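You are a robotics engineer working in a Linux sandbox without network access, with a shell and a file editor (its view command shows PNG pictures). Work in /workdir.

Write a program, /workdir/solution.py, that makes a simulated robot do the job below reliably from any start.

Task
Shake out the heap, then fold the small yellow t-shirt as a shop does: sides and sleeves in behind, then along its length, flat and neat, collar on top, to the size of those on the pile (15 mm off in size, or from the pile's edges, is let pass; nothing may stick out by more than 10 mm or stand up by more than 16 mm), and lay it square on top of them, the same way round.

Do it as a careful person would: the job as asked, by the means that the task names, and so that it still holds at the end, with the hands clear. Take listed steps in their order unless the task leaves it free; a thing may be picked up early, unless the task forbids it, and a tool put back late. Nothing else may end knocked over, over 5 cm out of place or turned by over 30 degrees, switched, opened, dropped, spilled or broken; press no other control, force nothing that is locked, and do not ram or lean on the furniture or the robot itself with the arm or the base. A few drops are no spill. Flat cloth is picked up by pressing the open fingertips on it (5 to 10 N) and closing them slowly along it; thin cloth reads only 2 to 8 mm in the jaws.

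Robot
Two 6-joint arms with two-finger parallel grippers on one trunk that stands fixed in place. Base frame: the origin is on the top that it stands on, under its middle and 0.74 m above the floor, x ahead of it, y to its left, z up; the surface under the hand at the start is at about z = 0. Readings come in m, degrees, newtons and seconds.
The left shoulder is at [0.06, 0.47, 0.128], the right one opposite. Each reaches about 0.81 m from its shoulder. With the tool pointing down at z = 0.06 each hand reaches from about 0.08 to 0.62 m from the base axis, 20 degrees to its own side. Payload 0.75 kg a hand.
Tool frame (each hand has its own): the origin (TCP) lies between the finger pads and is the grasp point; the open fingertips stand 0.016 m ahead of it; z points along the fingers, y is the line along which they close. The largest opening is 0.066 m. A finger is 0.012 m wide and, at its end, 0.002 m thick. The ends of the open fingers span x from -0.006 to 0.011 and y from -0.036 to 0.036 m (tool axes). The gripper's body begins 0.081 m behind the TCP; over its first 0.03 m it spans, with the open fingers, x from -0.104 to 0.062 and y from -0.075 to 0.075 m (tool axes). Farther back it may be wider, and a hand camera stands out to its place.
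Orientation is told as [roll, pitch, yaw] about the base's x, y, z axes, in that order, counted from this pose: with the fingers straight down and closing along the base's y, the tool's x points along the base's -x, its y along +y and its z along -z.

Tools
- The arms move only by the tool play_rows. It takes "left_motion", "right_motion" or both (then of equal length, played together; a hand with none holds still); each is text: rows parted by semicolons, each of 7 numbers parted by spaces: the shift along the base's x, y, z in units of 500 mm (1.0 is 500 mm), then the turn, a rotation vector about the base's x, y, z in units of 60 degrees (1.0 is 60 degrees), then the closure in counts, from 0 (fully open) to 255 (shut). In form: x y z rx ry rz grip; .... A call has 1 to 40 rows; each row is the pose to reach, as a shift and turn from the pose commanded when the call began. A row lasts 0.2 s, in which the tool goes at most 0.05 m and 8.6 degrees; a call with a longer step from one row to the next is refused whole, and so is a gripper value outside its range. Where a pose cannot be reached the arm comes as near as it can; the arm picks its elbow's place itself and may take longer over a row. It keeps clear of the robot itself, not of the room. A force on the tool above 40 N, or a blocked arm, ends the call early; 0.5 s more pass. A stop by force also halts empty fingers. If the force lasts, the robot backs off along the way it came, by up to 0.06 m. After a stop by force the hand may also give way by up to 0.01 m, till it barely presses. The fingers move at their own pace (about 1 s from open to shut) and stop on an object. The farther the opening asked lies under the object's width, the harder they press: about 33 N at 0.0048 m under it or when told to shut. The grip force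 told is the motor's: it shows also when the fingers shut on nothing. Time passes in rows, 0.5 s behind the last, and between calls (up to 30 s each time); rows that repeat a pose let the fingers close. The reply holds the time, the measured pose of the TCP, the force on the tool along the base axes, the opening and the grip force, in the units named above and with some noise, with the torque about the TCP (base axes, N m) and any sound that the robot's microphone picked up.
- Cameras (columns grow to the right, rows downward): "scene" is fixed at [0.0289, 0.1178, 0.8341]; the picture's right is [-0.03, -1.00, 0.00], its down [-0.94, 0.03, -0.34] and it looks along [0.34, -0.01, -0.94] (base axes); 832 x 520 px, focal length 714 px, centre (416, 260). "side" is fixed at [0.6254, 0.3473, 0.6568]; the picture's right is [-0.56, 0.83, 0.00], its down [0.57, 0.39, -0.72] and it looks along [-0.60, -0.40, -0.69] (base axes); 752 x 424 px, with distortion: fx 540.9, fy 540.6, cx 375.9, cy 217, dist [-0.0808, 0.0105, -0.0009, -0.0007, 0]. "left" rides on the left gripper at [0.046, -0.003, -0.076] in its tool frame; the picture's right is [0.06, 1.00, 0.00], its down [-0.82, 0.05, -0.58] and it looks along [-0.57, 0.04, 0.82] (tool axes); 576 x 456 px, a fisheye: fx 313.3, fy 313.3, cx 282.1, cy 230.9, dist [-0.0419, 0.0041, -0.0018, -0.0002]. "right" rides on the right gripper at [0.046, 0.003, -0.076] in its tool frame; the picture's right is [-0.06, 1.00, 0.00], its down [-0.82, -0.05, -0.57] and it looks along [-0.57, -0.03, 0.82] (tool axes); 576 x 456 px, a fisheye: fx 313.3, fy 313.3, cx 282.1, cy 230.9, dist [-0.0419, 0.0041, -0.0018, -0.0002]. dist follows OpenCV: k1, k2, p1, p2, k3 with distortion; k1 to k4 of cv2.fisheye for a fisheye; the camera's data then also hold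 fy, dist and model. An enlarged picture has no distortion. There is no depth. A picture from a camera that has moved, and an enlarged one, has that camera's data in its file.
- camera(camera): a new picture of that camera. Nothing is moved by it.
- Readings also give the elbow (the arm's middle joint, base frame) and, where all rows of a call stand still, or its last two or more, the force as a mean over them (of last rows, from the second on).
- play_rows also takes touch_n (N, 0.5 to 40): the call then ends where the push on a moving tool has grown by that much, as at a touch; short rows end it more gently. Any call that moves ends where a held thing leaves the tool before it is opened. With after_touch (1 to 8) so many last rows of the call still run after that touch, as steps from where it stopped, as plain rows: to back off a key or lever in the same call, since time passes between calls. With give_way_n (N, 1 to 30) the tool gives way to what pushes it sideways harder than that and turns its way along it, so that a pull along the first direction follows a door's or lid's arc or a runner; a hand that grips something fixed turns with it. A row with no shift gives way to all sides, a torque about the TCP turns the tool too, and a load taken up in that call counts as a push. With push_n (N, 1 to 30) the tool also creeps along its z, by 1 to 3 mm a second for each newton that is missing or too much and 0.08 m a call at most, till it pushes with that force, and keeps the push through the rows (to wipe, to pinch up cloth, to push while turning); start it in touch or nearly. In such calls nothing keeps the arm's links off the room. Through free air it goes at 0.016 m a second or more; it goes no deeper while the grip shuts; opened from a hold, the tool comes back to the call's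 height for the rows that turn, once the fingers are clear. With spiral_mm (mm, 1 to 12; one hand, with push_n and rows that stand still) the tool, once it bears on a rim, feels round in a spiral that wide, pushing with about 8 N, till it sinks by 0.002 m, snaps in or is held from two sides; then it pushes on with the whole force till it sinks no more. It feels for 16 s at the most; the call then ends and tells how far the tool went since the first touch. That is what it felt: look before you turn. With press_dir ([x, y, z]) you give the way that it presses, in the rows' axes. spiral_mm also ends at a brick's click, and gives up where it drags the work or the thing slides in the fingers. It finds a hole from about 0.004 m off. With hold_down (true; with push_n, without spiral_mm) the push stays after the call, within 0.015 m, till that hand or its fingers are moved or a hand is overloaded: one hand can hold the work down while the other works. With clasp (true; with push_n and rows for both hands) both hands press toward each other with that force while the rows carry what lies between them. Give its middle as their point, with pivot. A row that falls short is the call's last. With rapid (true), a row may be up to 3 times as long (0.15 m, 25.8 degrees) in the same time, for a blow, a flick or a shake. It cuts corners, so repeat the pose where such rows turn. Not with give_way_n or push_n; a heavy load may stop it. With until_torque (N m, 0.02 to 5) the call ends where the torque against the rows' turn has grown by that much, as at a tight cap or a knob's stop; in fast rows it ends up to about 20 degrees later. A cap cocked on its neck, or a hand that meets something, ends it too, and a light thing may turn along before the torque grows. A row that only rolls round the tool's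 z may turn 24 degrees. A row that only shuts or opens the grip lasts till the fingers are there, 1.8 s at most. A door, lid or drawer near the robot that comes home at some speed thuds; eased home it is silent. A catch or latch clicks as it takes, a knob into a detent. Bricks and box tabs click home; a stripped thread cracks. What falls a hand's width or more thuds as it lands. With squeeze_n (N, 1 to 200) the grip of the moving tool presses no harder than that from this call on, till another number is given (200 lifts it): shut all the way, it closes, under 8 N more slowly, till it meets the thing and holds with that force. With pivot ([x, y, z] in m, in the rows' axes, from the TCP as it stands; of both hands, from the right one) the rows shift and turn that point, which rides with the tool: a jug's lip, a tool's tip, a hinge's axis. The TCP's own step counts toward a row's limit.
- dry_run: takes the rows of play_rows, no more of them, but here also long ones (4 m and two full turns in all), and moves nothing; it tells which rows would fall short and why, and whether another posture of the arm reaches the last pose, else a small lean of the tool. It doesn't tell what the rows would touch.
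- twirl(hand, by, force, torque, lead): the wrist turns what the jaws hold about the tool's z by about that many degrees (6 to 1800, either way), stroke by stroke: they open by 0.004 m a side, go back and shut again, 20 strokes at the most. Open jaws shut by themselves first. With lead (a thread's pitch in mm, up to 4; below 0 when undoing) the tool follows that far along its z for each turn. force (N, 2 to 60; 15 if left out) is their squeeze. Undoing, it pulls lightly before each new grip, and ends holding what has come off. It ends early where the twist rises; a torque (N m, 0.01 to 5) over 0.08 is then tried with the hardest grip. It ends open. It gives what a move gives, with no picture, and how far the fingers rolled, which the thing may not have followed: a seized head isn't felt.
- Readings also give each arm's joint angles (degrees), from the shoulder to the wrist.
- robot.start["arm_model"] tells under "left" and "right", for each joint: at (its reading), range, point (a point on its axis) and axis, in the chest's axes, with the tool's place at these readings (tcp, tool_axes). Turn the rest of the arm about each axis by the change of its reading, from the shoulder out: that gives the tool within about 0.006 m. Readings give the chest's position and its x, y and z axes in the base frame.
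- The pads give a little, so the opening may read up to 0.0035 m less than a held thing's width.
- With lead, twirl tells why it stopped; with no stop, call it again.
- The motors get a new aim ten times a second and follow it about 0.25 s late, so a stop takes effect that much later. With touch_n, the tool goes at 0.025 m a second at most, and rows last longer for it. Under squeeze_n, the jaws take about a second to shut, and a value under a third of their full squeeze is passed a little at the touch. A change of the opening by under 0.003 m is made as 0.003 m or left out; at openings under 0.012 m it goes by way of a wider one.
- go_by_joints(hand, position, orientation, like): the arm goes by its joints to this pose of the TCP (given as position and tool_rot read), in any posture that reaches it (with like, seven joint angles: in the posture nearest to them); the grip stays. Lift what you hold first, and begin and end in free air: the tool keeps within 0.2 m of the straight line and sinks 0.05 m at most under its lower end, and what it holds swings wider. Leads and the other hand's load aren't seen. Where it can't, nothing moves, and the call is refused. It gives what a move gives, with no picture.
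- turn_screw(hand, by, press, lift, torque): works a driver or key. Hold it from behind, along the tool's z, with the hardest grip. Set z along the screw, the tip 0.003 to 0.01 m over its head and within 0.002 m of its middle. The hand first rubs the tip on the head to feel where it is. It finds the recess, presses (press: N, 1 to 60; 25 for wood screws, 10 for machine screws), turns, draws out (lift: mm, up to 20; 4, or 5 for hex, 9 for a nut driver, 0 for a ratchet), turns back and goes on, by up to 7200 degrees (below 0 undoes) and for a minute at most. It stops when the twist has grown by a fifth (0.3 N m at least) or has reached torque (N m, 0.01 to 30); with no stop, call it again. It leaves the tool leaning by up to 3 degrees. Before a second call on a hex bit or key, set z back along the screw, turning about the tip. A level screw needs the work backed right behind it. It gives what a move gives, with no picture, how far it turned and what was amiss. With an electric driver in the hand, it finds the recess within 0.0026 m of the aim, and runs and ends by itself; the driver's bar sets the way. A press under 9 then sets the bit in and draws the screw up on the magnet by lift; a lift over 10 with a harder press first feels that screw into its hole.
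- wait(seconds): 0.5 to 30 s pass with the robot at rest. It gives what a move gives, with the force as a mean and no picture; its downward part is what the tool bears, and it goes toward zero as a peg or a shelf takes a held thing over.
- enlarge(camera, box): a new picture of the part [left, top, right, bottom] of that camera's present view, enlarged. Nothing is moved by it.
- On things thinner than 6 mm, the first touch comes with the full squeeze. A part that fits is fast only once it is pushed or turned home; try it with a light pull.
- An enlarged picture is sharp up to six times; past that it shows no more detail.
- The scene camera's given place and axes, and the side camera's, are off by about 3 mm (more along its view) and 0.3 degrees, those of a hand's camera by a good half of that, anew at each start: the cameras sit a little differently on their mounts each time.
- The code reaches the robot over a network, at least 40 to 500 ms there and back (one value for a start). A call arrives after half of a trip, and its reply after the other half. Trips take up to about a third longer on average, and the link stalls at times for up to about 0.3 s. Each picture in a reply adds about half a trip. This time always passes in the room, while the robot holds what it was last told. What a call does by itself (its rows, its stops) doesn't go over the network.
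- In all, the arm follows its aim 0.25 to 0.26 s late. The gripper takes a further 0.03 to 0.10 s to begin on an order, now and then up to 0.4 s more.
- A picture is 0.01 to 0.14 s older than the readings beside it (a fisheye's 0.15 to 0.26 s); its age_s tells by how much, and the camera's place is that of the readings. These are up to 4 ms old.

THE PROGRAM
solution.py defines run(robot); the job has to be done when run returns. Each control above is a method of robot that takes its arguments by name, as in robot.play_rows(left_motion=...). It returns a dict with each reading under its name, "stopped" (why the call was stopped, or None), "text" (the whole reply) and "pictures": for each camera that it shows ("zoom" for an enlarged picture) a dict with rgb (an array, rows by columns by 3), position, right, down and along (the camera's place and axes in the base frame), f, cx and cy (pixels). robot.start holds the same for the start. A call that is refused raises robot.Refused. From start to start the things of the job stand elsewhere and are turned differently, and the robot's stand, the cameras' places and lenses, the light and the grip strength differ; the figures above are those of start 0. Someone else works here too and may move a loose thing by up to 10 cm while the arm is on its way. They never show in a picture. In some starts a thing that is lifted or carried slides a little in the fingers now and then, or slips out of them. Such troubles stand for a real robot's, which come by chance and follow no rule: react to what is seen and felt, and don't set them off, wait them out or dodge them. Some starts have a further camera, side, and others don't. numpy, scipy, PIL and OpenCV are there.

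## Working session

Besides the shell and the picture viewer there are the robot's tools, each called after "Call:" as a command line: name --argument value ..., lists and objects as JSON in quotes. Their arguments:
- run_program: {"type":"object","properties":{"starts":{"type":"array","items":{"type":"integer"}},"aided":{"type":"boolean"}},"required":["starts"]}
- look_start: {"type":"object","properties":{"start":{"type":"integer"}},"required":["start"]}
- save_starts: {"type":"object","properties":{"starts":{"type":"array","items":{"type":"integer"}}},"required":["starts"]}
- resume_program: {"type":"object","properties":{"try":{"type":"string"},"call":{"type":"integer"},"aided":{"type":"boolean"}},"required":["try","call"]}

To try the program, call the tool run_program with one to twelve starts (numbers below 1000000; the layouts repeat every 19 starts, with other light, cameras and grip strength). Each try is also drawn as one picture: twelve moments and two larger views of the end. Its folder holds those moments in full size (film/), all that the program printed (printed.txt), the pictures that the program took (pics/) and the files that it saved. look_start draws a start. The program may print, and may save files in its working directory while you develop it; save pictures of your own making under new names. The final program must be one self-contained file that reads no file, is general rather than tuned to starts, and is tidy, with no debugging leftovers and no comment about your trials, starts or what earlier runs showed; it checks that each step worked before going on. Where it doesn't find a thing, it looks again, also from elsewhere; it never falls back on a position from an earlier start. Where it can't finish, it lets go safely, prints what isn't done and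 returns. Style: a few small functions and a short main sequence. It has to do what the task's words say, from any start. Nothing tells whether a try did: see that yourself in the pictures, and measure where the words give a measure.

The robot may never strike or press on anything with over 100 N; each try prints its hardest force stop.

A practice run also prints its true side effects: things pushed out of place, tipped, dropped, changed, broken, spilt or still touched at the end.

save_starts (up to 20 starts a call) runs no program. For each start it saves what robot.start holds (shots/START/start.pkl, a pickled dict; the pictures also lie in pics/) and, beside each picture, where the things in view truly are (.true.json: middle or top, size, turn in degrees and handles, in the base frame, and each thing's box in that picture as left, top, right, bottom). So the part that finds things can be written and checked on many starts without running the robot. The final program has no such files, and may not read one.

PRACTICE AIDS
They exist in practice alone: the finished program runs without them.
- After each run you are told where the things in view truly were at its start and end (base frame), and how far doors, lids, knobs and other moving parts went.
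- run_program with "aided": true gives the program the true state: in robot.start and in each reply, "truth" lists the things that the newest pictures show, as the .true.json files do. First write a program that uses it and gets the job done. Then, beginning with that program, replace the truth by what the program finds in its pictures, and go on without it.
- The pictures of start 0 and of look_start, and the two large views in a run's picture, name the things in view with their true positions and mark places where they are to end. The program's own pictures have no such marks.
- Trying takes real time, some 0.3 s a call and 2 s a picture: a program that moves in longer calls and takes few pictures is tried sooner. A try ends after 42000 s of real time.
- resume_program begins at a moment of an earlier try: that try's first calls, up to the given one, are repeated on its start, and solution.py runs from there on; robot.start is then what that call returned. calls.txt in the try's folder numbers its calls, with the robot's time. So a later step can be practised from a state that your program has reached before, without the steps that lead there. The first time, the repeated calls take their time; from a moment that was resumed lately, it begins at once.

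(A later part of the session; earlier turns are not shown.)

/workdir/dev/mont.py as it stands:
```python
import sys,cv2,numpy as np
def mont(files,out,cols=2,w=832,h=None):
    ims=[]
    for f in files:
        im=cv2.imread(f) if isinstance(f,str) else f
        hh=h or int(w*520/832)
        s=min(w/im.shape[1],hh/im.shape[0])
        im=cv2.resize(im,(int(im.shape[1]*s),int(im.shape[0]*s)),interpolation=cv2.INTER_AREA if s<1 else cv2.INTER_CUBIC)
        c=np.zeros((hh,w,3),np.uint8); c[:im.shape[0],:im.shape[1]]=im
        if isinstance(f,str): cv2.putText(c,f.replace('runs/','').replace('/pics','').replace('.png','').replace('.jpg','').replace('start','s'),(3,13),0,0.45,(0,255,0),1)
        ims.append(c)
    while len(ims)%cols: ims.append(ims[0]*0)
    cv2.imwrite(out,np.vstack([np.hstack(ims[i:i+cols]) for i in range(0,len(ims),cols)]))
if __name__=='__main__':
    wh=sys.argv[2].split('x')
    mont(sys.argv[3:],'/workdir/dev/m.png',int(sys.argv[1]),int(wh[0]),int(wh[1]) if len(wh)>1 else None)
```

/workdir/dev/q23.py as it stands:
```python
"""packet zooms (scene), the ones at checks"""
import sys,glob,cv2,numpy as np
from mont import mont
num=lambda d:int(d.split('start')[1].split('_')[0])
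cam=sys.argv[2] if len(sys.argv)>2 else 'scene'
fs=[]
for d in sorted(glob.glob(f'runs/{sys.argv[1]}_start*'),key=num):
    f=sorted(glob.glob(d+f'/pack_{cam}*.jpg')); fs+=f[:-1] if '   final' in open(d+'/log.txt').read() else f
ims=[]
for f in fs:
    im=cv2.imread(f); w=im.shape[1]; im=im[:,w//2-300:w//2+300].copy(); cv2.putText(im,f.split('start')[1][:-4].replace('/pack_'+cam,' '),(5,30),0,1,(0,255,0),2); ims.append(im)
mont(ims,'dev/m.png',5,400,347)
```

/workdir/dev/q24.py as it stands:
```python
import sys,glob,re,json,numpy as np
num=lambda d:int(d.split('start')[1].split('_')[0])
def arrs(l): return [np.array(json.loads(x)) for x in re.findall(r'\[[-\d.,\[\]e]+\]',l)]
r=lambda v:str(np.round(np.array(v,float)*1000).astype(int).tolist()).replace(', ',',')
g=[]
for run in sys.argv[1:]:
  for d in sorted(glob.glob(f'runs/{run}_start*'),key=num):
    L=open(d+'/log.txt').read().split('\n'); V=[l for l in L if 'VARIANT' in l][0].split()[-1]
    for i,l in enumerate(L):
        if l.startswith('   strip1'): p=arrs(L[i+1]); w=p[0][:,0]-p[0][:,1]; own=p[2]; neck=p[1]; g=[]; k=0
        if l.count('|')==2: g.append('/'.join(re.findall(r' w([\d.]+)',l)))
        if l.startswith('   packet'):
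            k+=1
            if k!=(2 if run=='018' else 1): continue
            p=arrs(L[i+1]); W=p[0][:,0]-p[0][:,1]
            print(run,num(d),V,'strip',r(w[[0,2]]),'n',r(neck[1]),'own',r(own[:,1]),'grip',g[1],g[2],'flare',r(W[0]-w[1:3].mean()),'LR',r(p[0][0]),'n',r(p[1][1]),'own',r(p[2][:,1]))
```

Call:
run_program --starts '[3829,3887,3909,3929,3950,3952,3987,3863,1900,2084,1983,2106]' --aided true

```text
start 3829: the program ran to its end; ended at 233 s after 101 calls; force stops 0; side effects: prop pile was pushed out of place; picture: runs/021_start3829/film.png
truly, at the start (base frame, m): small yellow t-shirt middle [0.345, 0.106, 0.023], its own corners (two of the hem, then the upper outer ends) [[0.421, 0.056, 0.002], [0.414, 0.148, 0.015], [0.369, 0.206, 0.01], [0.296, 0.01, 0.001]], the middle of its top edge [0.294, 0.205, 0.013], 24% lying open; lens fluid bottle middle [0.345, -0.217, 0.037], turned -90.0 degrees; white dropper nozzle middle [0.275, -0.217, 0.014], turned 90.0 degrees; blue dropper cap middle [0.21, -0.217, 0.01], turned 90.0 degrees; folded green t-shirt middle [0.396, 0.43, 0.03], turned -60.0 degrees; folded orange t-shirt middle [0.397, 0.437, 0.01], turned -62.0 degrees; green tray middle [0.515, -0.31, 0.011], turned -90.0 degrees; red cloth middle [0.301, -0.399, 0.017], its own corners [[0.217, -0.335, 0.01], [0.269, -0.381, 0.001], [0.283, -0.527, 0.001], [0.404, -0.385, 0.001]], 29% lying open
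truly, at the end (base frame, m): small yellow t-shirt middle [0.302, 0.167, 0.053], its own corners (two of the hem, then the upper outer ends) [[0.378, 0.207, 0.044], [0.385, 0.164, 0.048], [0.346, 0.208, 0.054], [0.362, 0.136, 0.063]], the middle of its top edge [0.397, 0.16, 0.043], 27% lying open; blue dropper cap middle [0.21, -0.217, 0.01], turned 90.0 degrees; white dropper nozzle middle [0.275, -0.217, 0.014], turned 90.0 degrees; red cloth middle [0.301, -0.399, 0.017], its own corners [[0.217, -0.335, 0.01], [0.269, -0.381, 0.001], [0.283, -0.527, 0.001], [0.404, -0.385, 0.001]], 29% lying open; lens fluid bottle middle [0.345, -0.217, 0.037], turned -90.0 degrees; folded green t-shirt middle [0.309, 0.174, 0.03], turned -87.0 degrees; folded orange t-shirt middle [0.315, 0.18, 0.01], turned -90.0 degrees; green tray middle [0.515, -0.31, 0.011], turned -90.0 degrees; nylon glide ring middle [0.12, -0.645, 0.006], turned 90.0 degrees

start 3887: the program ran to its end; ended at 271 s after 113 calls; force stops 0; side effects: prop pile was pushed out of place; picture: runs/021_start3887/film.png
truly, at the start (base frame, m): small yellow t-shirt middle [0.342, 0.114, 0.025], its own corners (two of the hem, then the upper outer ends) [[0.325, 0.087, 0.001], [0.343, 0.009, 0.002], [0.305, 0.041, 0.005], [0.359, 0.172, 0.008]], the middle of its top edge [0.253, 0.052, 0.002], 25% lying open; lens fluid bottle middle [0.345, -0.217, 0.037], turned -90.0 degrees; white dropper nozzle middle [0.275, -0.217, 0.014], turned 90.0 degrees; blue dropper cap middle [0.21, -0.217, 0.01], turned 90.0 degrees; folded green t-shirt middle [0.332, 0.452, 0.03], turned -101.0 degrees; folded orange t-shirt middle [0.336, 0.455, 0.01], turned -104.0 degrees; red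 cloth middle [0.301, -0.399, 0.017], its own corners [[0.217, -0.335, 0.01], [0.269, -0.381, 0.001], [0.283, -0.527, 0.001], [0.403, -0.385, 0.001]], 29% lying open; green tray middle [0.515, -0.31, 0.011], turned -90.0 degrees
truly, at the end (base frame, m): small yellow t-shirt middle [0.31, 0.196, 0.053], its own corners (two of the hem, then the upper outer ends) [[0.418, 0.272, 0.048], [0.393, 0.199, 0.053], [0.359, 0.222, 0.052], [0.324, 0.153, 0.061]], the middle of its top edge [0.403, 0.188, 0.053], 27% lying open; blue dropper cap middle [0.21, -0.217, 0.01], turned 90.0 degrees; white dropper nozzle middle [0.275, -0.217, 0.014], turned 90.0 degrees; red cloth middle [0.301, -0.399, 0.017], its own corners [[0.217, -0.335, 0.01], [0.269, -0.381, 0.001], [0.283, -0.527, 0.001], [0.403, -0.385, 0.001]], 29% lying open; lens fluid bottle middle [0.345, -0.217, 0.037], turned -90.0 degrees; folded green t-shirt middle [0.316, 0.199, 0.03], turned -93.0 degrees; folded orange t-shirt middle [0.321, 0.206, 0.01], turned -95.0 degrees; green tray middle [0.515, -0.31, 0.011], turned -90.0 degrees

start 3909: the program ran to its end; ended at 252 s after 112 calls; force stops 0; side effects: prop pile was pushed out of place; picture: runs/021_start3909/film.png
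truly, at the start (base frame, m): small yellow t-shirt middle [0.326, 0.101, 0.023], its own corners (two of the hem, then the upper outer ends) [[0.237, 0.119, 0.002], [0.278, 0.036, 0.014], [0.341, -0.001, 0.01], [0.335, 0.208, 0.001]], the middle of its top edge [0.411, 0.028, 0.013], 24% lying open; lens fluid bottle middle [0.345, -0.217, 0.037], turned -90.0 degrees; white dropper nozzle middle [0.275, -0.217, 0.014], turned 90.0 degrees; blue dropper cap middle [0.21, -0.217, 0.01], turned 90.0 degrees; folded green t-shirt middle [0.318, 0.465, 0.03], turned -102.0 degrees; folded orange t-shirt middle [0.322, 0.469, 0.01], turned -105.0 degrees; green tray middle [0.515, -0.31, 0.011], turned -90.0 degrees; red cloth middle [0.301, -0.399, 0.017], its own corners [[0.217, -0.335, 0.01], [0.269, -0.381, 0.001], [0.283, -0.527, 0.001], [0.404, -0.385, 0.001]], 29% lying open
truly, at the end (base frame, m): small yellow t-shirt middle [0.311, 0.186, 0.053], its own corners (two of the hem, then the upper outer ends) [[0.382, 0.235, 0.058], [0.398, 0.168, 0.045], [0.379, 0.191, 0.053], [0.355, 0.141, 0.065]], the middle of its top edge [0.402, 0.189, 0.042], 25% lying open; blue dropper cap middle [0.21, -0.217, 0.01], turned 90.0 degrees; white dropper nozzle middle [0.275, -0.217, 0.014], turned 90.0 degrees; red cloth middle [0.301, -0.399, 0.017], its own corners [[0.217, -0.335, 0.01], [0.269, -0.381, 0.001], [0.283, -0.527, 0.001], [0.404, -0.385, 0.001]], 29% lying open; lens fluid bottle middle [0.345, -0.217, 0.037], turned -90.0 degrees; folded green t-shirt middle [0.305, 0.192, 0.03], turned -89.0 degrees; folded orange t-shirt middle [0.311, 0.2, 0.01], turned -92.0 degrees; green tray middle [0.515, -0.31, 0.011], turned -90.0 degrees; nylon glide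 ring middle [0.12, -0.645, 0.006], turned 90.0 degrees

start 3929: the program ran to its end; ended at 297 s after 112 calls; force stops 0; side effects: prop pile was pushed out of place; picture: runs/021_start3929/film.png
truly, at the start (base frame, m): small yellow t-shirt middle [0.338, 0.114, 0.023], its own corners (two of the hem, then the upper outer ends) [[0.414, 0.165, 0.002], [0.327, 0.194, 0.014], [0.255, 0.176, 0.01], [0.407, 0.032, 0.001]], the middle of its top edge [0.227, 0.106, 0.013], 24% lying open; lens fluid bottle middle [0.345, -0.217, 0.037], turned -90.0 degrees; white dropper nozzle middle [0.275, -0.217, 0.014], turned 90.0 degrees; folded green t-shirt middle [0.385, 0.462, 0.03], turned -105.0 degrees; blue dropper cap middle [0.21, -0.217, 0.01], turned 90.0 degrees; folded orange t-shirt middle [0.389, 0.466, 0.01], turned -107.0 degrees; green tray middle [0.515, -0.31, 0.011], turned -90.0 degrees; red cloth middle [0.301, -0.399, 0.017], its own corners [[0.217, -0.335, 0.01], [0.269, -0.381, 0.001], [0.283, -0.527, 0.001], [0.404, -0.385, 0.001]], 29% lying open
truly, at the end (base frame, m): small yellow t-shirt middle [0.309, 0.157, 0.057], its own corners (two of the hem, then the upper outer ends) [[0.336, 0.165, 0.042], [0.381, 0.137, 0.045], [0.363, 0.185, 0.056], [0.352, 0.168, 0.064]], the middle of its top edge [0.424, 0.157, 0.042], 28% lying open; blue dropper cap middle [0.21, -0.217, 0.01], turned 90.0 degrees; white dropper nozzle middle [0.275, -0.217, 0.014], turned 90.0 degrees; red cloth middle [0.301, -0.399, 0.017], its own corners [[0.217, -0.335, 0.01], [0.269, -0.381, 0.001], [0.283, -0.527, 0.001], [0.404, -0.385, 0.001]], 29% lying open; lens fluid bottle middle [0.345, -0.217, 0.037], turned -90.0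 degrees; folded orange t-shirt middle [0.327, 0.199, 0.01], turned -95.0 degrees; folded green t-shirt middle [0.319, 0.175, 0.03], turned -88.0 degrees; green tray middle [0.515, -0.31, 0.011], turned -90.0 degrees

start 3950: the program ran to its end; ended at 219 s after 101 calls; force stops 0; side effects: prop pile was pushed out of place; picture: runs/021_start3950/film.png
truly, at the start (base frame, m): small yellow t-shirt middle [0.326, 0.099, 0.025], its own corners (two of the hem, then the upper outer ends) [[0.35, 0.119, 0.001], [0.359, 0.199, 0.002], [0.384, 0.156, 0.005], [0.29, 0.05, 0.008]], the middle of its top edge [0.43, 0.129, 0.002], 25% lying open; folded green t-shirt middle [0.347, 0.374, 0.03], turned -67.0 degrees; folded orange t-shirt middle [0.349, 0.385, 0.01], turned -70.0 degrees; lens fluid bottle middle [0.345, -0.217, 0.037], turned -90.0 degrees; white dropper nozzle middle [0.275, -0.217, 0.014], turned 90.0 degrees; blue dropper cap middle [0.21, -0.217, 0.01], turned 90.0 degrees; green tray middle [0.515, -0.31, 0.011], turned -90.0 degrees; red cloth middle [0.301, -0.399, 0.017], its own corners [[0.217, -0.335, 0.01], [0.269, -0.381, 0.001], [0.283, -0.527, 0.001], [0.404, -0.385, 0.001]], 29% lying open
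truly, at the end (base frame, m): small yellow t-shirt middle [0.32, 0.176, 0.051], its own corners (two of the hem, then the upper outer ends) [[0.393, 0.245, 0.046], [0.369, 0.173, 0.042], [0.382, 0.087, 0.001], [0.368, 0.172, 0.064]], the middle of its top edge [0.41, 0.203, 0.041], 30% lying open; blue dropper cap middle [0.21, -0.217, 0.01], turned 90.0 degrees; white dropper nozzle middle [0.275, -0.217, 0.014], turned 90.0 degrees; lens fluid bottle middle [0.345, -0.217, 0.037], turned -90.0 degrees; red cloth middle [0.301, -0.399, 0.017], its own corners [[0.217, -0.335, 0.01], [0.269, -0.381, 0.001], [0.283, -0.527, 0.001], [0.404, -0.385, 0.001]], 29% lying open; folded green t-shirt middle [0.312, 0.185, 0.03], turned -87.0 degrees; folded orange t-shirt middle [0.319, 0.192, 0.01], turned -90.0 degrees; green tray middle [0.515, -0.31, 0.011], turned -90.0 degrees

start 3952: the program ran to its end; ended at 240 s after 119 calls; force stops 0; side effects: prop pile was pushed out of place; picture: runs/021_start3952/film.png
truly, at the start (base frame, m): small yellow t-shirt middle [0.334, 0.095, 0.023], its own corners (two of the hem, then the upper outer ends) [[0.269, 0.031, 0.002], [0.36, 0.019, 0.014], [0.426, 0.051, 0.01], [0.25, 0.163, 0.001]], the middle of its top edge [0.441, 0.124, 0.013], 24% lying open; lens fluid bottle middle [0.345, -0.217, 0.037], turned -90.0 degrees; white dropper nozzle middle [0.275, -0.217, 0.014], turned 90.0 degrees; blue dropper cap middle [0.21, -0.217, 0.01], turned 90.0 degrees; folded green t-shirt middle [0.339, 0.412, 0.03], turned -125.0 degrees; folded orange t-shirt middle [0.34, 0.416, 0.01], turned -128.0 degrees; red cloth middle [0.301, -0.399, 0.017], its own corners [[0.217, -0.335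, 0.01], [0.269, -0.381, 0.001], [0.283, -0.527, 0.001], [0.403, -0.385, 0.001]], 29% lying open; green tray middle [0.515, -0.31, 0.011], turned -90.0 degrees
truly, at the end (base frame, m): small yellow t-shirt middle [0.297, 0.175, 0.054], its own corners (two of the hem, then the upper outer ends) [[0.353, 0.189, 0.044], [0.373, 0.159, 0.048], [0.354, 0.202, 0.046], [0.328, 0.13, 0.06]], the middle of its top edge [0.401, 0.16, 0.042], 26% lying open; blue dropper cap middle [0.21, -0.217, 0.01], turned 90.0 degrees; white dropper nozzle middle [0.275, -0.217, 0.014], turned 90.0 degrees; red cloth middle [0.301, -0.399, 0.017], its own corners [[0.217, -0.335, 0.01], [0.269, -0.381, 0.001], [0.283, -0.527, 0.001], [0.403, -0.385, 0.001]], 29% lying open; lens fluid bottle middle [0.345, -0.217, 0.037], turned -90.0 degrees; folded green t-shirt middle [0.313, 0.185, 0.03], turned -91.0 degrees; folded orange t-shirt middle [0.319, 0.191, 0.01], turned -93.0 degrees; green tray middle [0.515, -0.31, 0.011], turned -90.0 degrees; nylon glide ring middle [0.12, -0.645, 0.006], turned 90.0 degrees

start 3987: the program ran to its end; ended at 267 s after 112 calls; force stops 0; side effects: prop pile was pushed out of place; picture: runs/021_start3987/film.png
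truly, at the start (base frame, m): small yellow t-shirt middle [0.346, 0.108, 0.025], its own corners (two of the hem, then the upper outer ends) [[0.316, 0.096, 0.001], [0.286, 0.022, 0.002], [0.274, 0.07, 0.005], [0.394, 0.146, 0.008]], the middle of its top edge [0.237, 0.109, 0.002], 25% lying open; lens fluid bottle middle [0.345, -0.217, 0.037], turned -90.0 degrees; white dropper nozzle middle [0.275, -0.217, 0.014], turned 90.0 degrees; blue dropper cap middle [0.21, -0.217, 0.01], turned 90.0 degrees; folded green t-shirt middle [0.434, 0.466, 0.03], turned -114.0 degrees; folded orange t-shirt middle [0.437, 0.467, 0.01], turned -117.0 degrees; green tray middle [0.515, -0.31, 0.011], turned -90.0 degrees; red cloth middle [0.301, -0.399, 0.017], its own corners [[0.217, -0.335, 0.01], [0.269, -0.381, 0.001], [0.283, -0.527, 0.001], [0.404, -0.385, 0.001]], 29% lying open
truly, at the end (base frame, m): small yellow t-shirt middle [0.325, 0.165, 0.051], its own corners (two of the hem, then the upper outer ends) [[0.44, 0.24, 0.038], [0.409, 0.146, 0.039], [0.411, 0.121, 0.044], [0.315, 0.105, 0.054]], the middle of its top edge [0.401, 0.165, 0.06], 29% lying open; blue dropper cap middle [0.21, -0.217, 0.01], turned 90.0 degrees; white dropper nozzle middle [0.275, -0.217, 0.014], turned 90.0 degrees; red cloth middle [0.301, -0.399, 0.017], its own corners [[0.217, -0.335, 0.01], [0.269, -0.381, 0.001], [0.283, -0.527, 0.001], [0.404, -0.385, 0.001]], 29% lying open; lens fluid bottle middle [0.345, -0.217, 0.037], turned -90.0 degrees; folded green t-shirt middle [0.307, 0.176, 0.03], turned -91.0 degrees; folded orange t-shirt middle [0.313, 0.182, 0.01], turned -94.0 degrees; green tray middle [0.515, -0.31, 0.011], turned -90.0 degrees

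start 3863: the program ran to its end; ended at 251 s after 103 calls; force stops 0; side effects: none; picture: runs/021_start3863/film.png
truly, at the start (base frame, m): small yellow t-shirt middle [0.329, 0.113, 0.023], its own corners (two of the hem, then the upper outer ends) [[0.326, 0.204, 0.002], [0.255, 0.145, 0.014], [0.233, 0.074, 0.01], [0.435, 0.128, 0.001]], the middle of its top edge [0.277, 0.014, 0.013], 24% lying open; folded green t-shirt middle [0.3, 0.453, 0.03], turned -103.0 degrees; lens fluid bottle middle [0.345, -0.217, 0.037], turned -90.0 degrees; folded orange t-shirt middle [0.305, 0.457, 0.01], turned -105.0 degrees; white dropper nozzle middle [0.275, -0.217, 0.014], turned 90.0 degrees; blue dropper cap middle [0.21, -0.217, 0.01], turned 90.0 degrees; green tray middle [0.515, -0.31, 0.011], turned -90.0 degrees; red cloth middle [0.301, -0.399, 0.017], its own corners [[0.217, -0.335, 0.01], [0.269, -0.381, 0.001], [0.283, -0.527, 0.001], [0.403, -0.385, 0.001]], 29% lying open
truly, at the end (base frame, m): small yellow t-shirt middle [0.434, 0.059, 0.007], its own corners (two of the hem, then the upper outer ends) [[0.381, 0.019, 0.002], [0.539, -0.162, 0.007], [0.254, -0.05, 0.009], [0.54, 0.259, 0.011]], the middle of its top edge [0.333, 0.173, 0.002], 67% lying open; folded green t-shirt middle [0.3, 0.453, 0.03], turned -103.0 degrees; folded orange t-shirt middle [0.305, 0.457, 0.01], turned -105.0 degrees; blue dropper cap middle [0.21, -0.217, 0.01], turned 90.0 degrees; white dropper nozzle middle [0.275, -0.217, 0.014], turned 90.0 degrees; red cloth middle [0.301, -0.399, 0.017], its own corners [[0.217, -0.335, 0.01], [0.269, -0.381, 0.001], [0.283, -0.527, 0.001], [0.403, -0.385, 0.001]], 29% lying open; lens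 fluid bottle middle [0.345, -0.217, 0.037], turned -90.0 degrees; green tray middle [0.515, -0.31, 0.011], turned -90.0 degrees; nylon glide ring middle [0.12, -0.645, 0.006], turned 90.0 degrees

start 1900: the program ran to its end; ended at 231 s after 101 calls; force stops 0; side effects: prop pile was pushed out of place; picture: runs/021_start1900/film.png
truly, at the start (base frame, m): small yellow t-shirt middle [0.334, 0.095, 0.023], its own corners (two of the hem, then the upper outer ends) [[0.269, 0.031, 0.002], [0.36, 0.019, 0.014], [0.426, 0.051, 0.01], [0.25, 0.163, 0.001]], the middle of its top edge [0.441, 0.124, 0.013], 24% lying open; lens fluid bottle middle [0.345, -0.217, 0.037], turned -90.0 degrees; white dropper nozzle middle [0.275, -0.217, 0.014], turned 90.0 degrees; blue dropper cap middle [0.21, -0.217, 0.01], turned 90.0 degrees; folded green t-shirt middle [0.339, 0.412, 0.03], turned -125.0 degrees; folded orange t-shirt middle [0.34, 0.416, 0.01], turned -128.0 degrees; green tray middle [0.515, -0.31, 0.011], turned -90.0 degrees; red cloth middle [0.301, -0.399, 0.017], its own corners [[0.217, -0.335, 0.01], [0.269, -0.381, 0.001], [0.283, -0.527, 0.001], [0.403, -0.385, 0.001]], 29% lying open
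truly, at the end (base frame, m): small yellow t-shirt middle [0.317, 0.178, 0.052], its own corners (two of the hem, then the upper outer ends) [[0.413, 0.255, 0.041], [0.422, 0.145, 0.047], [0.363, 0.209, 0.046], [0.363, 0.156, 0.057]], the middle of its top edge [0.404, 0.151, 0.055], 29% lying open; blue dropper cap middle [0.21, -0.217, 0.01], turned 90.0 degrees; white dropper nozzle middle [0.275, -0.217, 0.014], turned 90.0 degrees; red cloth middle [0.301, -0.399, 0.017], its own corners [[0.217, -0.335, 0.01], [0.269, -0.381, 0.001], [0.283, -0.527, 0.001], [0.403, -0.385, 0.001]], 29% lying open; lens fluid bottle middle [0.345, -0.217, 0.037], turned -90.0 degrees; folded orange t-shirt middle [0.311, 0.217, 0.01], turned -99.0 degrees; folded green t-shirt middle [0.317, 0.183, 0.03], turned -91.0 degrees; green tray middle [0.515, -0.31, 0.011], turned -90.0 degrees

start 2084: the program ran to its end; ended at 248 s after 95 calls; force stops 0; side effects: none; picture: runs/021_start2084/film.png
truly, at the start (base frame, m): small yellow t-shirt middle [0.325, 0.111, 0.025], its own corners (two of the hem, then the upper outer ends) [[0.354, 0.097, 0.001], [0.43, 0.124, 0.002], [0.402, 0.083, 0.005], [0.266, 0.122, 0.008]], the middle of its top edge [0.397, 0.03, 0.002], 25% lying open; folded green t-shirt middle [0.416, 0.441, 0.03], turned -122.0 degrees; folded orange t-shirt middle [0.417, 0.446, 0.01], turned -124.0 degrees; lens fluid bottle middle [0.345, -0.217, 0.037], turned -90.0 degrees; white dropper nozzle middle [0.275, -0.217, 0.014], turned 90.0 degrees; blue dropper cap middle [0.21, -0.217, 0.01], turned 90.0 degrees; red cloth middle [0.301, -0.399, 0.017], its own corners [[0.217, -0.335, 0.01], [0.269, -0.381, 0.001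], [0.283, -0.527, 0.001], [0.403, -0.385, 0.001]], 29% lying open; green tray middle [0.515, -0.31, 0.011], turned -90.0 degrees
truly, at the end (base frame, m): small yellow t-shirt middle [0.476, 0.052, 0.008], its own corners (two of the hem, then the upper outer ends) [[0.356, 0.205, 0.013], [0.53, 0.257, 0.008], [0.369, 0.015, 0.006], [0.352, -0.092, 0.003]], the middle of its top edge [0.547, -0.122, 0.005], 59% lying open; blue dropper cap middle [0.21, -0.217, 0.01], turned 90.0 degrees; folded green t-shirt middle [0.416, 0.441, 0.03], turned -122.0 degrees; white dropper nozzle middle [0.275, -0.217, 0.014], turned 90.0 degrees; red cloth middle [0.301, -0.399, 0.017], its own corners [[0.217, -0.335, 0.01], [0.269, -0.381, 0.001], [0.283, -0.527, 0.001], [0.403, -0.385, 0.001]], 29% lying open; lens fluid bottle middle [0.345, -0.217, 0.037], turned -90.0 degrees; folded orange t-shirt middle [0.417, 0.446, 0.01], turned -124.0 degrees; green tray middle [0.515, -0.31, 0.011], turned -90.0 degrees

start 1983: the program ran to its end; ended at 228 s after 101 calls; force stops 0; side effects: prop pile was pushed out of place; picture: runs/021_start1983/film.png
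truly, at the start (base frame, m): small yellow t-shirt middle [0.337, 0.096, 0.023], its own corners (two of the hem, then the upper outer ends) [[0.302, 0.012, 0.002], [0.391, 0.035, 0.015], [0.441, 0.091, 0.01], [0.234, 0.125, 0.001]], the middle of its top edge [0.426, 0.164, 0.013], 24% lying open; lens fluid bottle middle [0.345, -0.217, 0.037], turned -90.0 degrees; white dropper nozzle middle [0.275, -0.217, 0.014], turned 90.0 degrees; blue dropper cap middle [0.21, -0.217, 0.01], turned 90.0 degrees; folded green t-shirt middle [0.415, 0.385, 0.03], turned -104.0 degrees; folded orange t-shirt middle [0.42, 0.389, 0.01], turned -106.0 degrees; green tray middle [0.515, -0.31, 0.011], turned -90.0 degrees
truly, at the end (base frame, m): small yellow t-shirt middle [0.307, 0.185, 0.053], its own corners (two of the hem, then the upper outer ends) [[0.391, 0.27, 0.058], [0.4, 0.165, 0.046], [0.355, 0.184, 0.051], [0.327, 0.147, 0.065]], the middle of its top edge [0.407, 0.16, 0.045], 29% lying open; blue dropper cap middle [0.21, -0.217, 0.01], turned 90.0 degrees; white dropper nozzle middle [0.275, -0.217, 0.014], turned 90.0 degrees; lens fluid bottle middle [0.345, -0.217, 0.037], turned -90.0 degrees; red cloth middle [0.301, -0.399, 0.017], its own corners [[0.217, -0.335, 0.01], [0.269, -0.381, 0.001], [0.283, -0.527, 0.001], [0.404, -0.385, 0.001]], 29% lying open; folded green t-shirt middle [0.318, 0.192, 0.03], turned -91.0 degrees; folded orange t-shirt middle [0.324, 0.198, 0.01], turned -94.0 degrees; green tray middle [0.515, -0.31, 0.011], turned -90.0 degrees

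start 2106: the program ran to its end; ended at 247 s after 111 calls; force stops 0; side effects: prop pile was pushed out of place; picture: runs/021_start2106/film.png
truly, at the start (base frame, m): small yellow t-shirt middle [0.346, 0.108, 0.025], its own corners (two of the hem, then the upper outer ends) [[0.316, 0.096, 0.001], [0.286, 0.022, 0.002], [0.274, 0.07, 0.005], [0.394, 0.145, 0.008]], the middle of its top edge [0.237, 0.109, 0.002], 25% lying open; lens fluid bottle middle [0.345, -0.217, 0.037], turned -90.0 degrees; white dropper nozzle middle [0.275, -0.217, 0.014], turned 90.0 degrees; blue dropper cap middle [0.21, -0.217, 0.01], turned 90.0 degrees; green tray middle [0.515, -0.31, 0.011], turned -90.0 degrees; folded green t-shirt middle [0.434, 0.465, 0.03], turned -114.0 degrees; red cloth middle [0.301, -0.399, 0.017], its own corners [[0.217, -0.335, 0.01], [0.269, -0.381, 0.001], [0.283, -0.527, 0.001], [0.403, -0.385, 0.001]], 29% lying open; folded orange t-shirt middle [0.437, 0.467, 0.01], turned -117.0 degrees
truly, at the end (base frame, m): small yellow t-shirt middle [0.333, 0.184, 0.053], its own corners (two of the hem, then the upper outer ends) [[0.391, 0.271, 0.028], [0.385, 0.153, 0.042], [0.416, 0.143, 0.037], [0.399, 0.207, 0.045]], the middle of its top edge [0.412, 0.163, 0.046], 29% lying open; blue dropper cap middle [0.21, -0.217, 0.01], turned 90.0 degrees; white dropper nozzle middle [0.275, -0.217, 0.014], turned 90.0 degrees; red cloth middle [0.301, -0.399, 0.017], its own corners [[0.217, -0.335, 0.01], [0.269, -0.381, 0.001], [0.283, -0.527, 0.001], [0.403, -0.385, 0.001]], 29% lying open; lens fluid bottle middle [0.345, -0.217, 0.037], turned -90.0 degrees; folded green t-shirt middle [0.315, 0.189, 0.03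], turned -91.0 degrees; folded orange t-shirt middle [0.32, 0.195, 0.01], turned -94.0 degrees; green tray middle [0.515, -0.31, 0.011], turned -90.0 degrees
```

```bash
cd /workdir; ls runs/021_start3829 | head -30; python3 dev/q22.py 021 | grep -v strip | cut -c1-170; python3 dev/q24.py 021; grep -h '!!' runs/021_start*/log.txt | cut -c1-250 | head; python3 dev/q23.py 021
```

```text
calls.txt
face_scene036.jpg
film
film.png
log.txt
out00.npy
out01.npy
out02.npy
out03.npy
out04.npy
out05.npy
out06.npy
out07.npy
out08.npy
out09.npy
pack_scene095.jpg
pack_side097.jpg
pics
printed.txt
snap079.jpg
solution.py
top00.jpg
top01.jpg
top02.jpg
top03.jpg
top04.jpg
top05.jpg
top06.jpg
top07.jpg
top08.jpg
== 1900 [0.029]
  81s 03 TH FACE True True scene 10.19
  225s 09  packet [201,200] lo [-99,-99] hi [102,102] w [200,186,156] neck [83,-33] hem [[91,71],[101,-38]] top 0.076
       check 0.02 0.012 0.002 2.631 FAILED
  231s 09     CAPPED
== 1983 [0.029]
  76s 03 TH FACE True True scene 8.856
  222s 09  packet [211,193] lo [-107,-92] hi [104,101] w [192,179,161] neck [91,-30] hem [[72,79],[84,-26]] top 0.076
       check 0.013 0.011 0.009 1.92 FAILED
  228s 09     CAPPED
== 2084 [0.019]
  157s 06 TTCH FACE False False scene 0.567
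  248s 08 T    CAPPED
== 2106 [0.019]
  97s 04 THH FACE True True scene 10.58
  241s 10  packet [200,236] lo [-89,-124] hi [111,113] w [227,190,133] neck [95,-22] hem [[72,85],[69,-33]] top 0.084
       check 0.056 0.034 0.016 1.203 FAILED
  247s 10     CAPPED
== 3829 [0.029]
  80s 03 TH FACE True True scene 9.301
  227s 09  packet [200,180] lo [-106,-94] hi [101,87] w [179,171,155] neck [82,-16] hem [[66,32],[71,-11]] top 0.072
       check 0.001 0.006 0.01 3.876 FAILED
  232s 09     CAPPED
== 3863 [0.019]
  123s 05 TCH FACE False False scene 0.338
  251s 09 TT    CAPPED
== 3887 [0.019]
  110s 04 TCH FACE True True scene 8.958
  264s 10  packet [201,182] lo [-99,-87] hi [105,96] w [178,171,163] neck [86,-8] hem [[98,76],[76,2]] top 0.072
       check 0.002 0.006 0.01 2.767 FAILED
  271s 10     CAPPED
== 3909 [0.029]
  98s 04 TCH FACE True True scene 8.717
  246s 10  packet [201,173] lo [-94,-88] hi [107,86] w [173,162,150] neck [90,1] hem [[70,47],[86,-20]] top 0.075
       check 0.007 0.008 0.003 0.728 ok
  252s 10     CAPPED
== 3929 [0.019]
  121s 04 TCH FACE True True scene 10.26
  288s 10  packet [213,175] lo [-107,-107] hi [106,72] w [176,165,155] neck [110,-17] hem [[22,-6],[66,-36]] top 0.084
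       check 0.014 0.018 0.007 -3.783 FAILED
  296s 10     CAPPED
== 3950 [0.029]
  76s 03 TH FACE True True scene 9.755
  215s 09  packet [208,215] lo [-98,-114] hi [111,104] w [212,191,148] neck [94,18] hem [[80,61],[52,-9]] top 0.072
       check 0.035 0.024 0.008 4.428 FAILED
  219s 09     CAPPED
== 3952 [0.019]
  15s 00 T Taking a new hold: stopped in row 7 (left hand): the held thing left the tool; the command
  91s 04 TH FACE True True scene None
  234s 10  packet [217,156] lo [-112,-87] hi [105,69] w [150,150,140] neck [91,-20] hem [[43,8],[64,-21]] top 0.075
       check 0.024 0.021 0.009 0.264 FAILED
  240s 10     CAPPED
== 3987 [0.029]
  110s 04 TCH FACE True True scene 7.903
  260s 10  packet [207,211] lo [-81,-117] hi [126,94] w [211,185,136] neck [86,-5] hem [[123,71],[94,-24]] top 0.071
       check 0.031 0.027 0.008 -0.264 FAILED
  267s 10     CAPPED
021 1900 [0.029] strip [156,153] n -23 own [23,-1,38,-33] grip 5.9/4.3 5.9/4.0 flare 47 LR [102,-98] n -33 own [71,-38,25,-28]
021 1983 [0.029] strip [154,153] n -16 own [39,-28,-3,-44] grip 7.5/7.0 7.1/5.8 flare 41 LR [101,-91] n -30 own [79,-26,-8,-46]
021 2106 [0.019] strip [145,150] n -1 own [20,-11,-34,-31] grip 4.7/2.9 2.9/2.9 flare 79 LR [103,-124] n -22 own [85,-33,-42,21]
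021 3829 [0.029] strip [153,155] n -2 own [24,-10,59,-37] grip 7.0/6.7 4.6/6.1 flare 25 LR [86,-93] n -16 own [32,-11,35,-38]
021 3887 [0.019] strip [161,161] n -3 own [66,-4,3,-39] grip 8.4/6.8 7.0/6.3 flare 16 LR [95,-83] n -8 own [76,2,24,-47]
021 3909 [0.029] strip [142,147] n 11 own [10,-8,23,-39] grip 7.0/6.3 6.7/4.6 flare 29 LR [86,-87] n 1 own [47,-20,3,-48]
021 3929 [0.019] strip [156,149] n 7 own [14,12,34,21] grip 3.8/6.5 3.4/5.3 flare 26 LR [69,-107] n -17 own [-6,-36,13,-4]
021 3950 [0.029] strip [143,146] n -1 own [9,2,13,-37] grip 7.3/2.6 6.6/2.6 flare 69 LR [104,-108] n 18 own [61,-9,-96,-10]
021 3952 [0.019] strip [136,143] n -11 own [28,-7,38,-38] grip 6.5/6.8 5.4/6.5 flare 10 LR [66,-84] n -20 own [8,-21,21,-51]
021 3987 [0.029] strip [152,151] n 13 own [34,1,54,-23] grip 4.6/3.8 4.2/3.6 flare 62 LR [94,-117] n -5 own [71,-24,-49,-67]
#9 14.8s/127 trail/draw_out | l [270,30,580] e[16,88,-366] F[0,-1,0] w0.0 !! stopped in row 7 (left hand): the held thing left the tool; the commanded pose is now the measured one
```

View /workdir/dev/m.png

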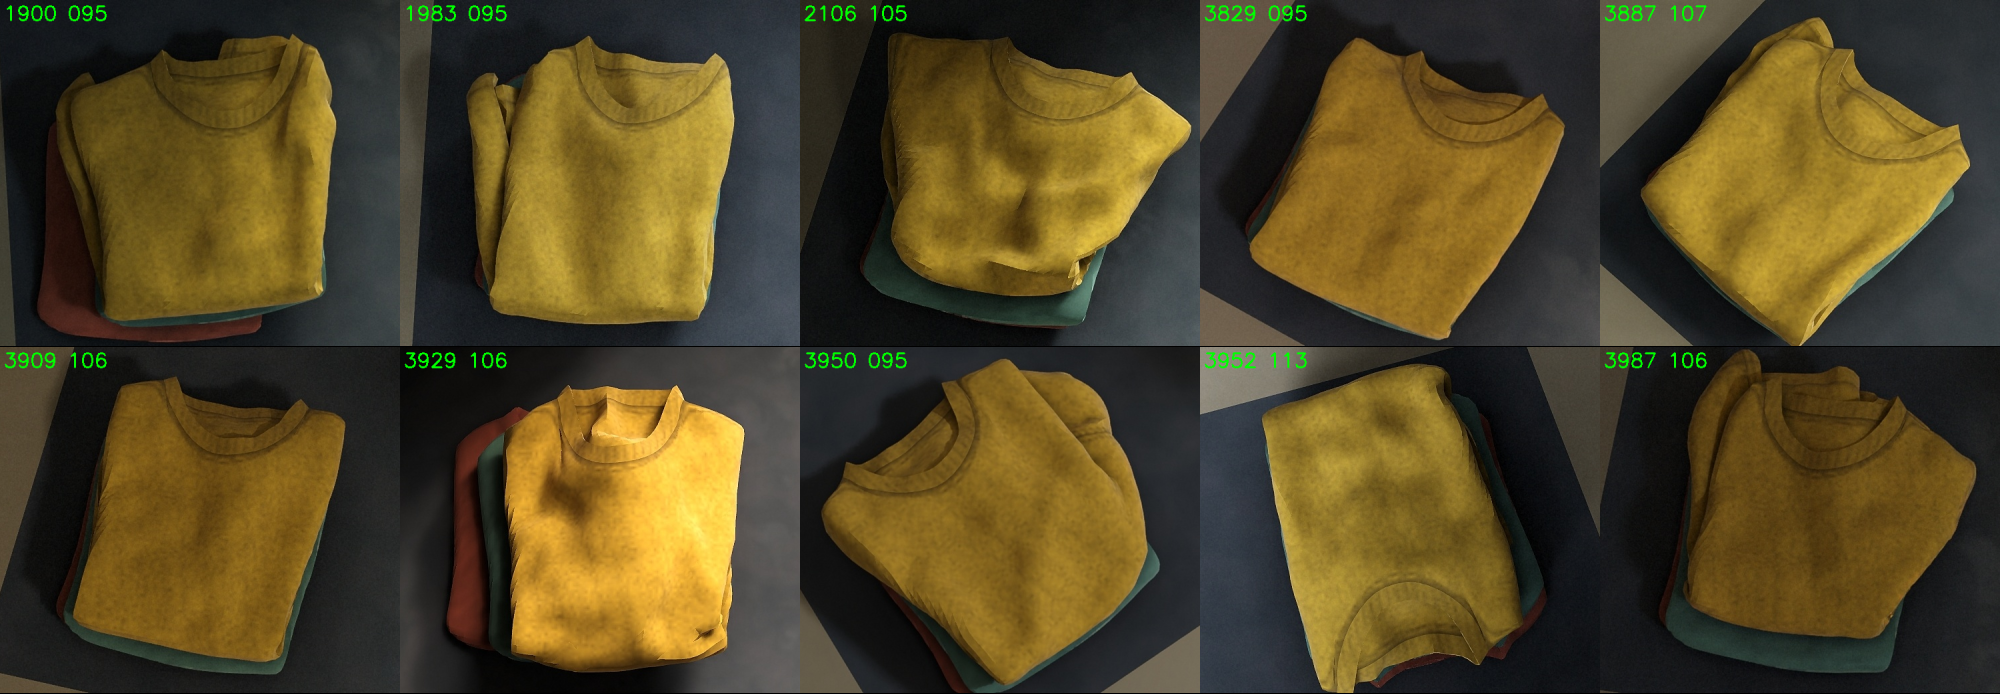

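```bash
cd /workdir; for d in 021_start1900 021_start3929 020_start3952; do echo $d; grep -E "slide_pile \||truepile" runs/$d/log.txt | cut -c1-100 | uniq; done; python3 dev/mont.py 4 480x400 runs/021_start2084/top06.jpg runs/021_start2084/snap*.jpg runs/021_start2084/top07.jpg runs/021_start2084/top08.jpg  runs/021_start3863/top05.jpg runs/021_start3863/snap*.jpg runs/021_start3863/top06.jpg; grep turn_over runs/021_start2084/log.txt | cut -c1-150
```

```text
021_start1900
   truepile [0.339,0.412,-35.0] under [-0.001,0.004]
#66 163.5s/1850 fold_shirt/slide_pile | l [338,418,44] e[-1,-1,-1] F[1,0,3] w65.7
#67 165.0s/1852 fold_shirt/slide_pile | l [338,418,44] e[-1,0,-8] F[0,0,7] w66.0
#68 168.6s/1859 fold_shirt/slide_pile | l [310,180,44] e[3,4,-9] F[-3,8,9] w65.3
   truepile [0.317,0.183,-1.0] under [-0.007,0.034]
   truepile [0.317,0.183,-1.0] under [-0.007,0.034] BOX [[-0.087,0.07],[-0.09,-0.078],[0.096,-0.077]
021_start3929
   truepile [0.385,0.462,-15.0] under [0.003,0.005]
#77 212.3s/2451 fold_shirt/slide_pile | l [378,459,44] e[-1,-1,-1] F[1,0,3] w66.1
#78 214.1s/2453 fold_shirt/slide_pile | l [378,459,44] e[0,-2,-6] F[1,0,5] w66.1
#79 218.4s/2462 fold_shirt/slide_pile | l [310,163,44] e[5,6,-9] F[-2,7,8] w65.4
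   truepile [0.319,0.175,2.0] under [0.009,0.024]
   truepile [0.319,0.175,2.0] under [0.009,0.024] BOX [[-0.09,0.065],[-0.093,-0.085],[0.069,-0.111],
020_start3952
   truepile [0.339,0.412,-35.0] under [-0.001,0.004]
   truepile [0.315,0.178,0.0] under [0.005,0.005]
   truepile [0.315,0.178,0.0] under [0.005,0.005] BOX [[-0.104,0.067],[-0.092,-0.077],[0.094,-0.063]
   truepile [0.315,0.178,0.0] under [0.005,0.005]
   truepile [0.342,0.402,-35.0] under [-0.002,0.005]
   truepile [0.315,0.185,0.0] under [-0.004,0.024]
   truepile [0.315,0.185,0.0] under [-0.004,0.024] BOX [[-0.093,0.062],[-0.092,-0.076],[0.089,-0.08]
   truepile [0.338,0.412,-26.0] under [-0.009,0.001] BOX [[-0.092,-0.073],[0.089,-0.078],[0.095,0.06
#65 164.8s/2194 turn_over/pinch | l [441,195,3] e[1,1,-1] F[2,-2,3] w38.5 | r [151,164,3] e[-1,2,9] F[-2,-10,13] w38.2
#66 171.0s/2336 shake_out/turn_over/pinch | l [441,195,3] e[-3,-7,-2] F[3,-6,10] w2.9 | r [151,164,3] e[1,2,8] F[0,3,11] w3.6
#67 179.8s/2499 shake_out/turn_over | l [466,-62,33] e[-6,0,-11] F[-4,4,1] w2.8 | r [174,-73,33] e[0,-2,-7] F[4,8,-2] w3.4
#68 181.2s/2530 shake_out/turn_over | l [469,-88,8] e[-3,-2,1] F[-7,9,8] w2.8 | r [178,-99,8] e[0,0,0] F[3,8,5] w2.9
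#71 184.4s/2618 shake_out/turn_over/let_go | l [469,-88,8] e[-5,-4,2] F[-2,0,0] w44.1 | r [178,-99,8] e[2,-2,-1] F[3,5,5] w42.8
#72 189.6s/2649 turn_over/park | l [280,470,200] e[3,-2,-6] F[6,0,2] w44.2 | r [200,-300,200] e[1,2,0] F[2,4,1] w43.7
#73 190.6s/2650 shake_out/turn_over/park/jump | l [280,470,200] e[0,-1,-6] F[2,0,-2] w44.2
#74 191.5s/2651 shake_out/turn_over/park/jump | r [200,-300,200] e[-1,1,-3] F[3,4,3] w43.7
```

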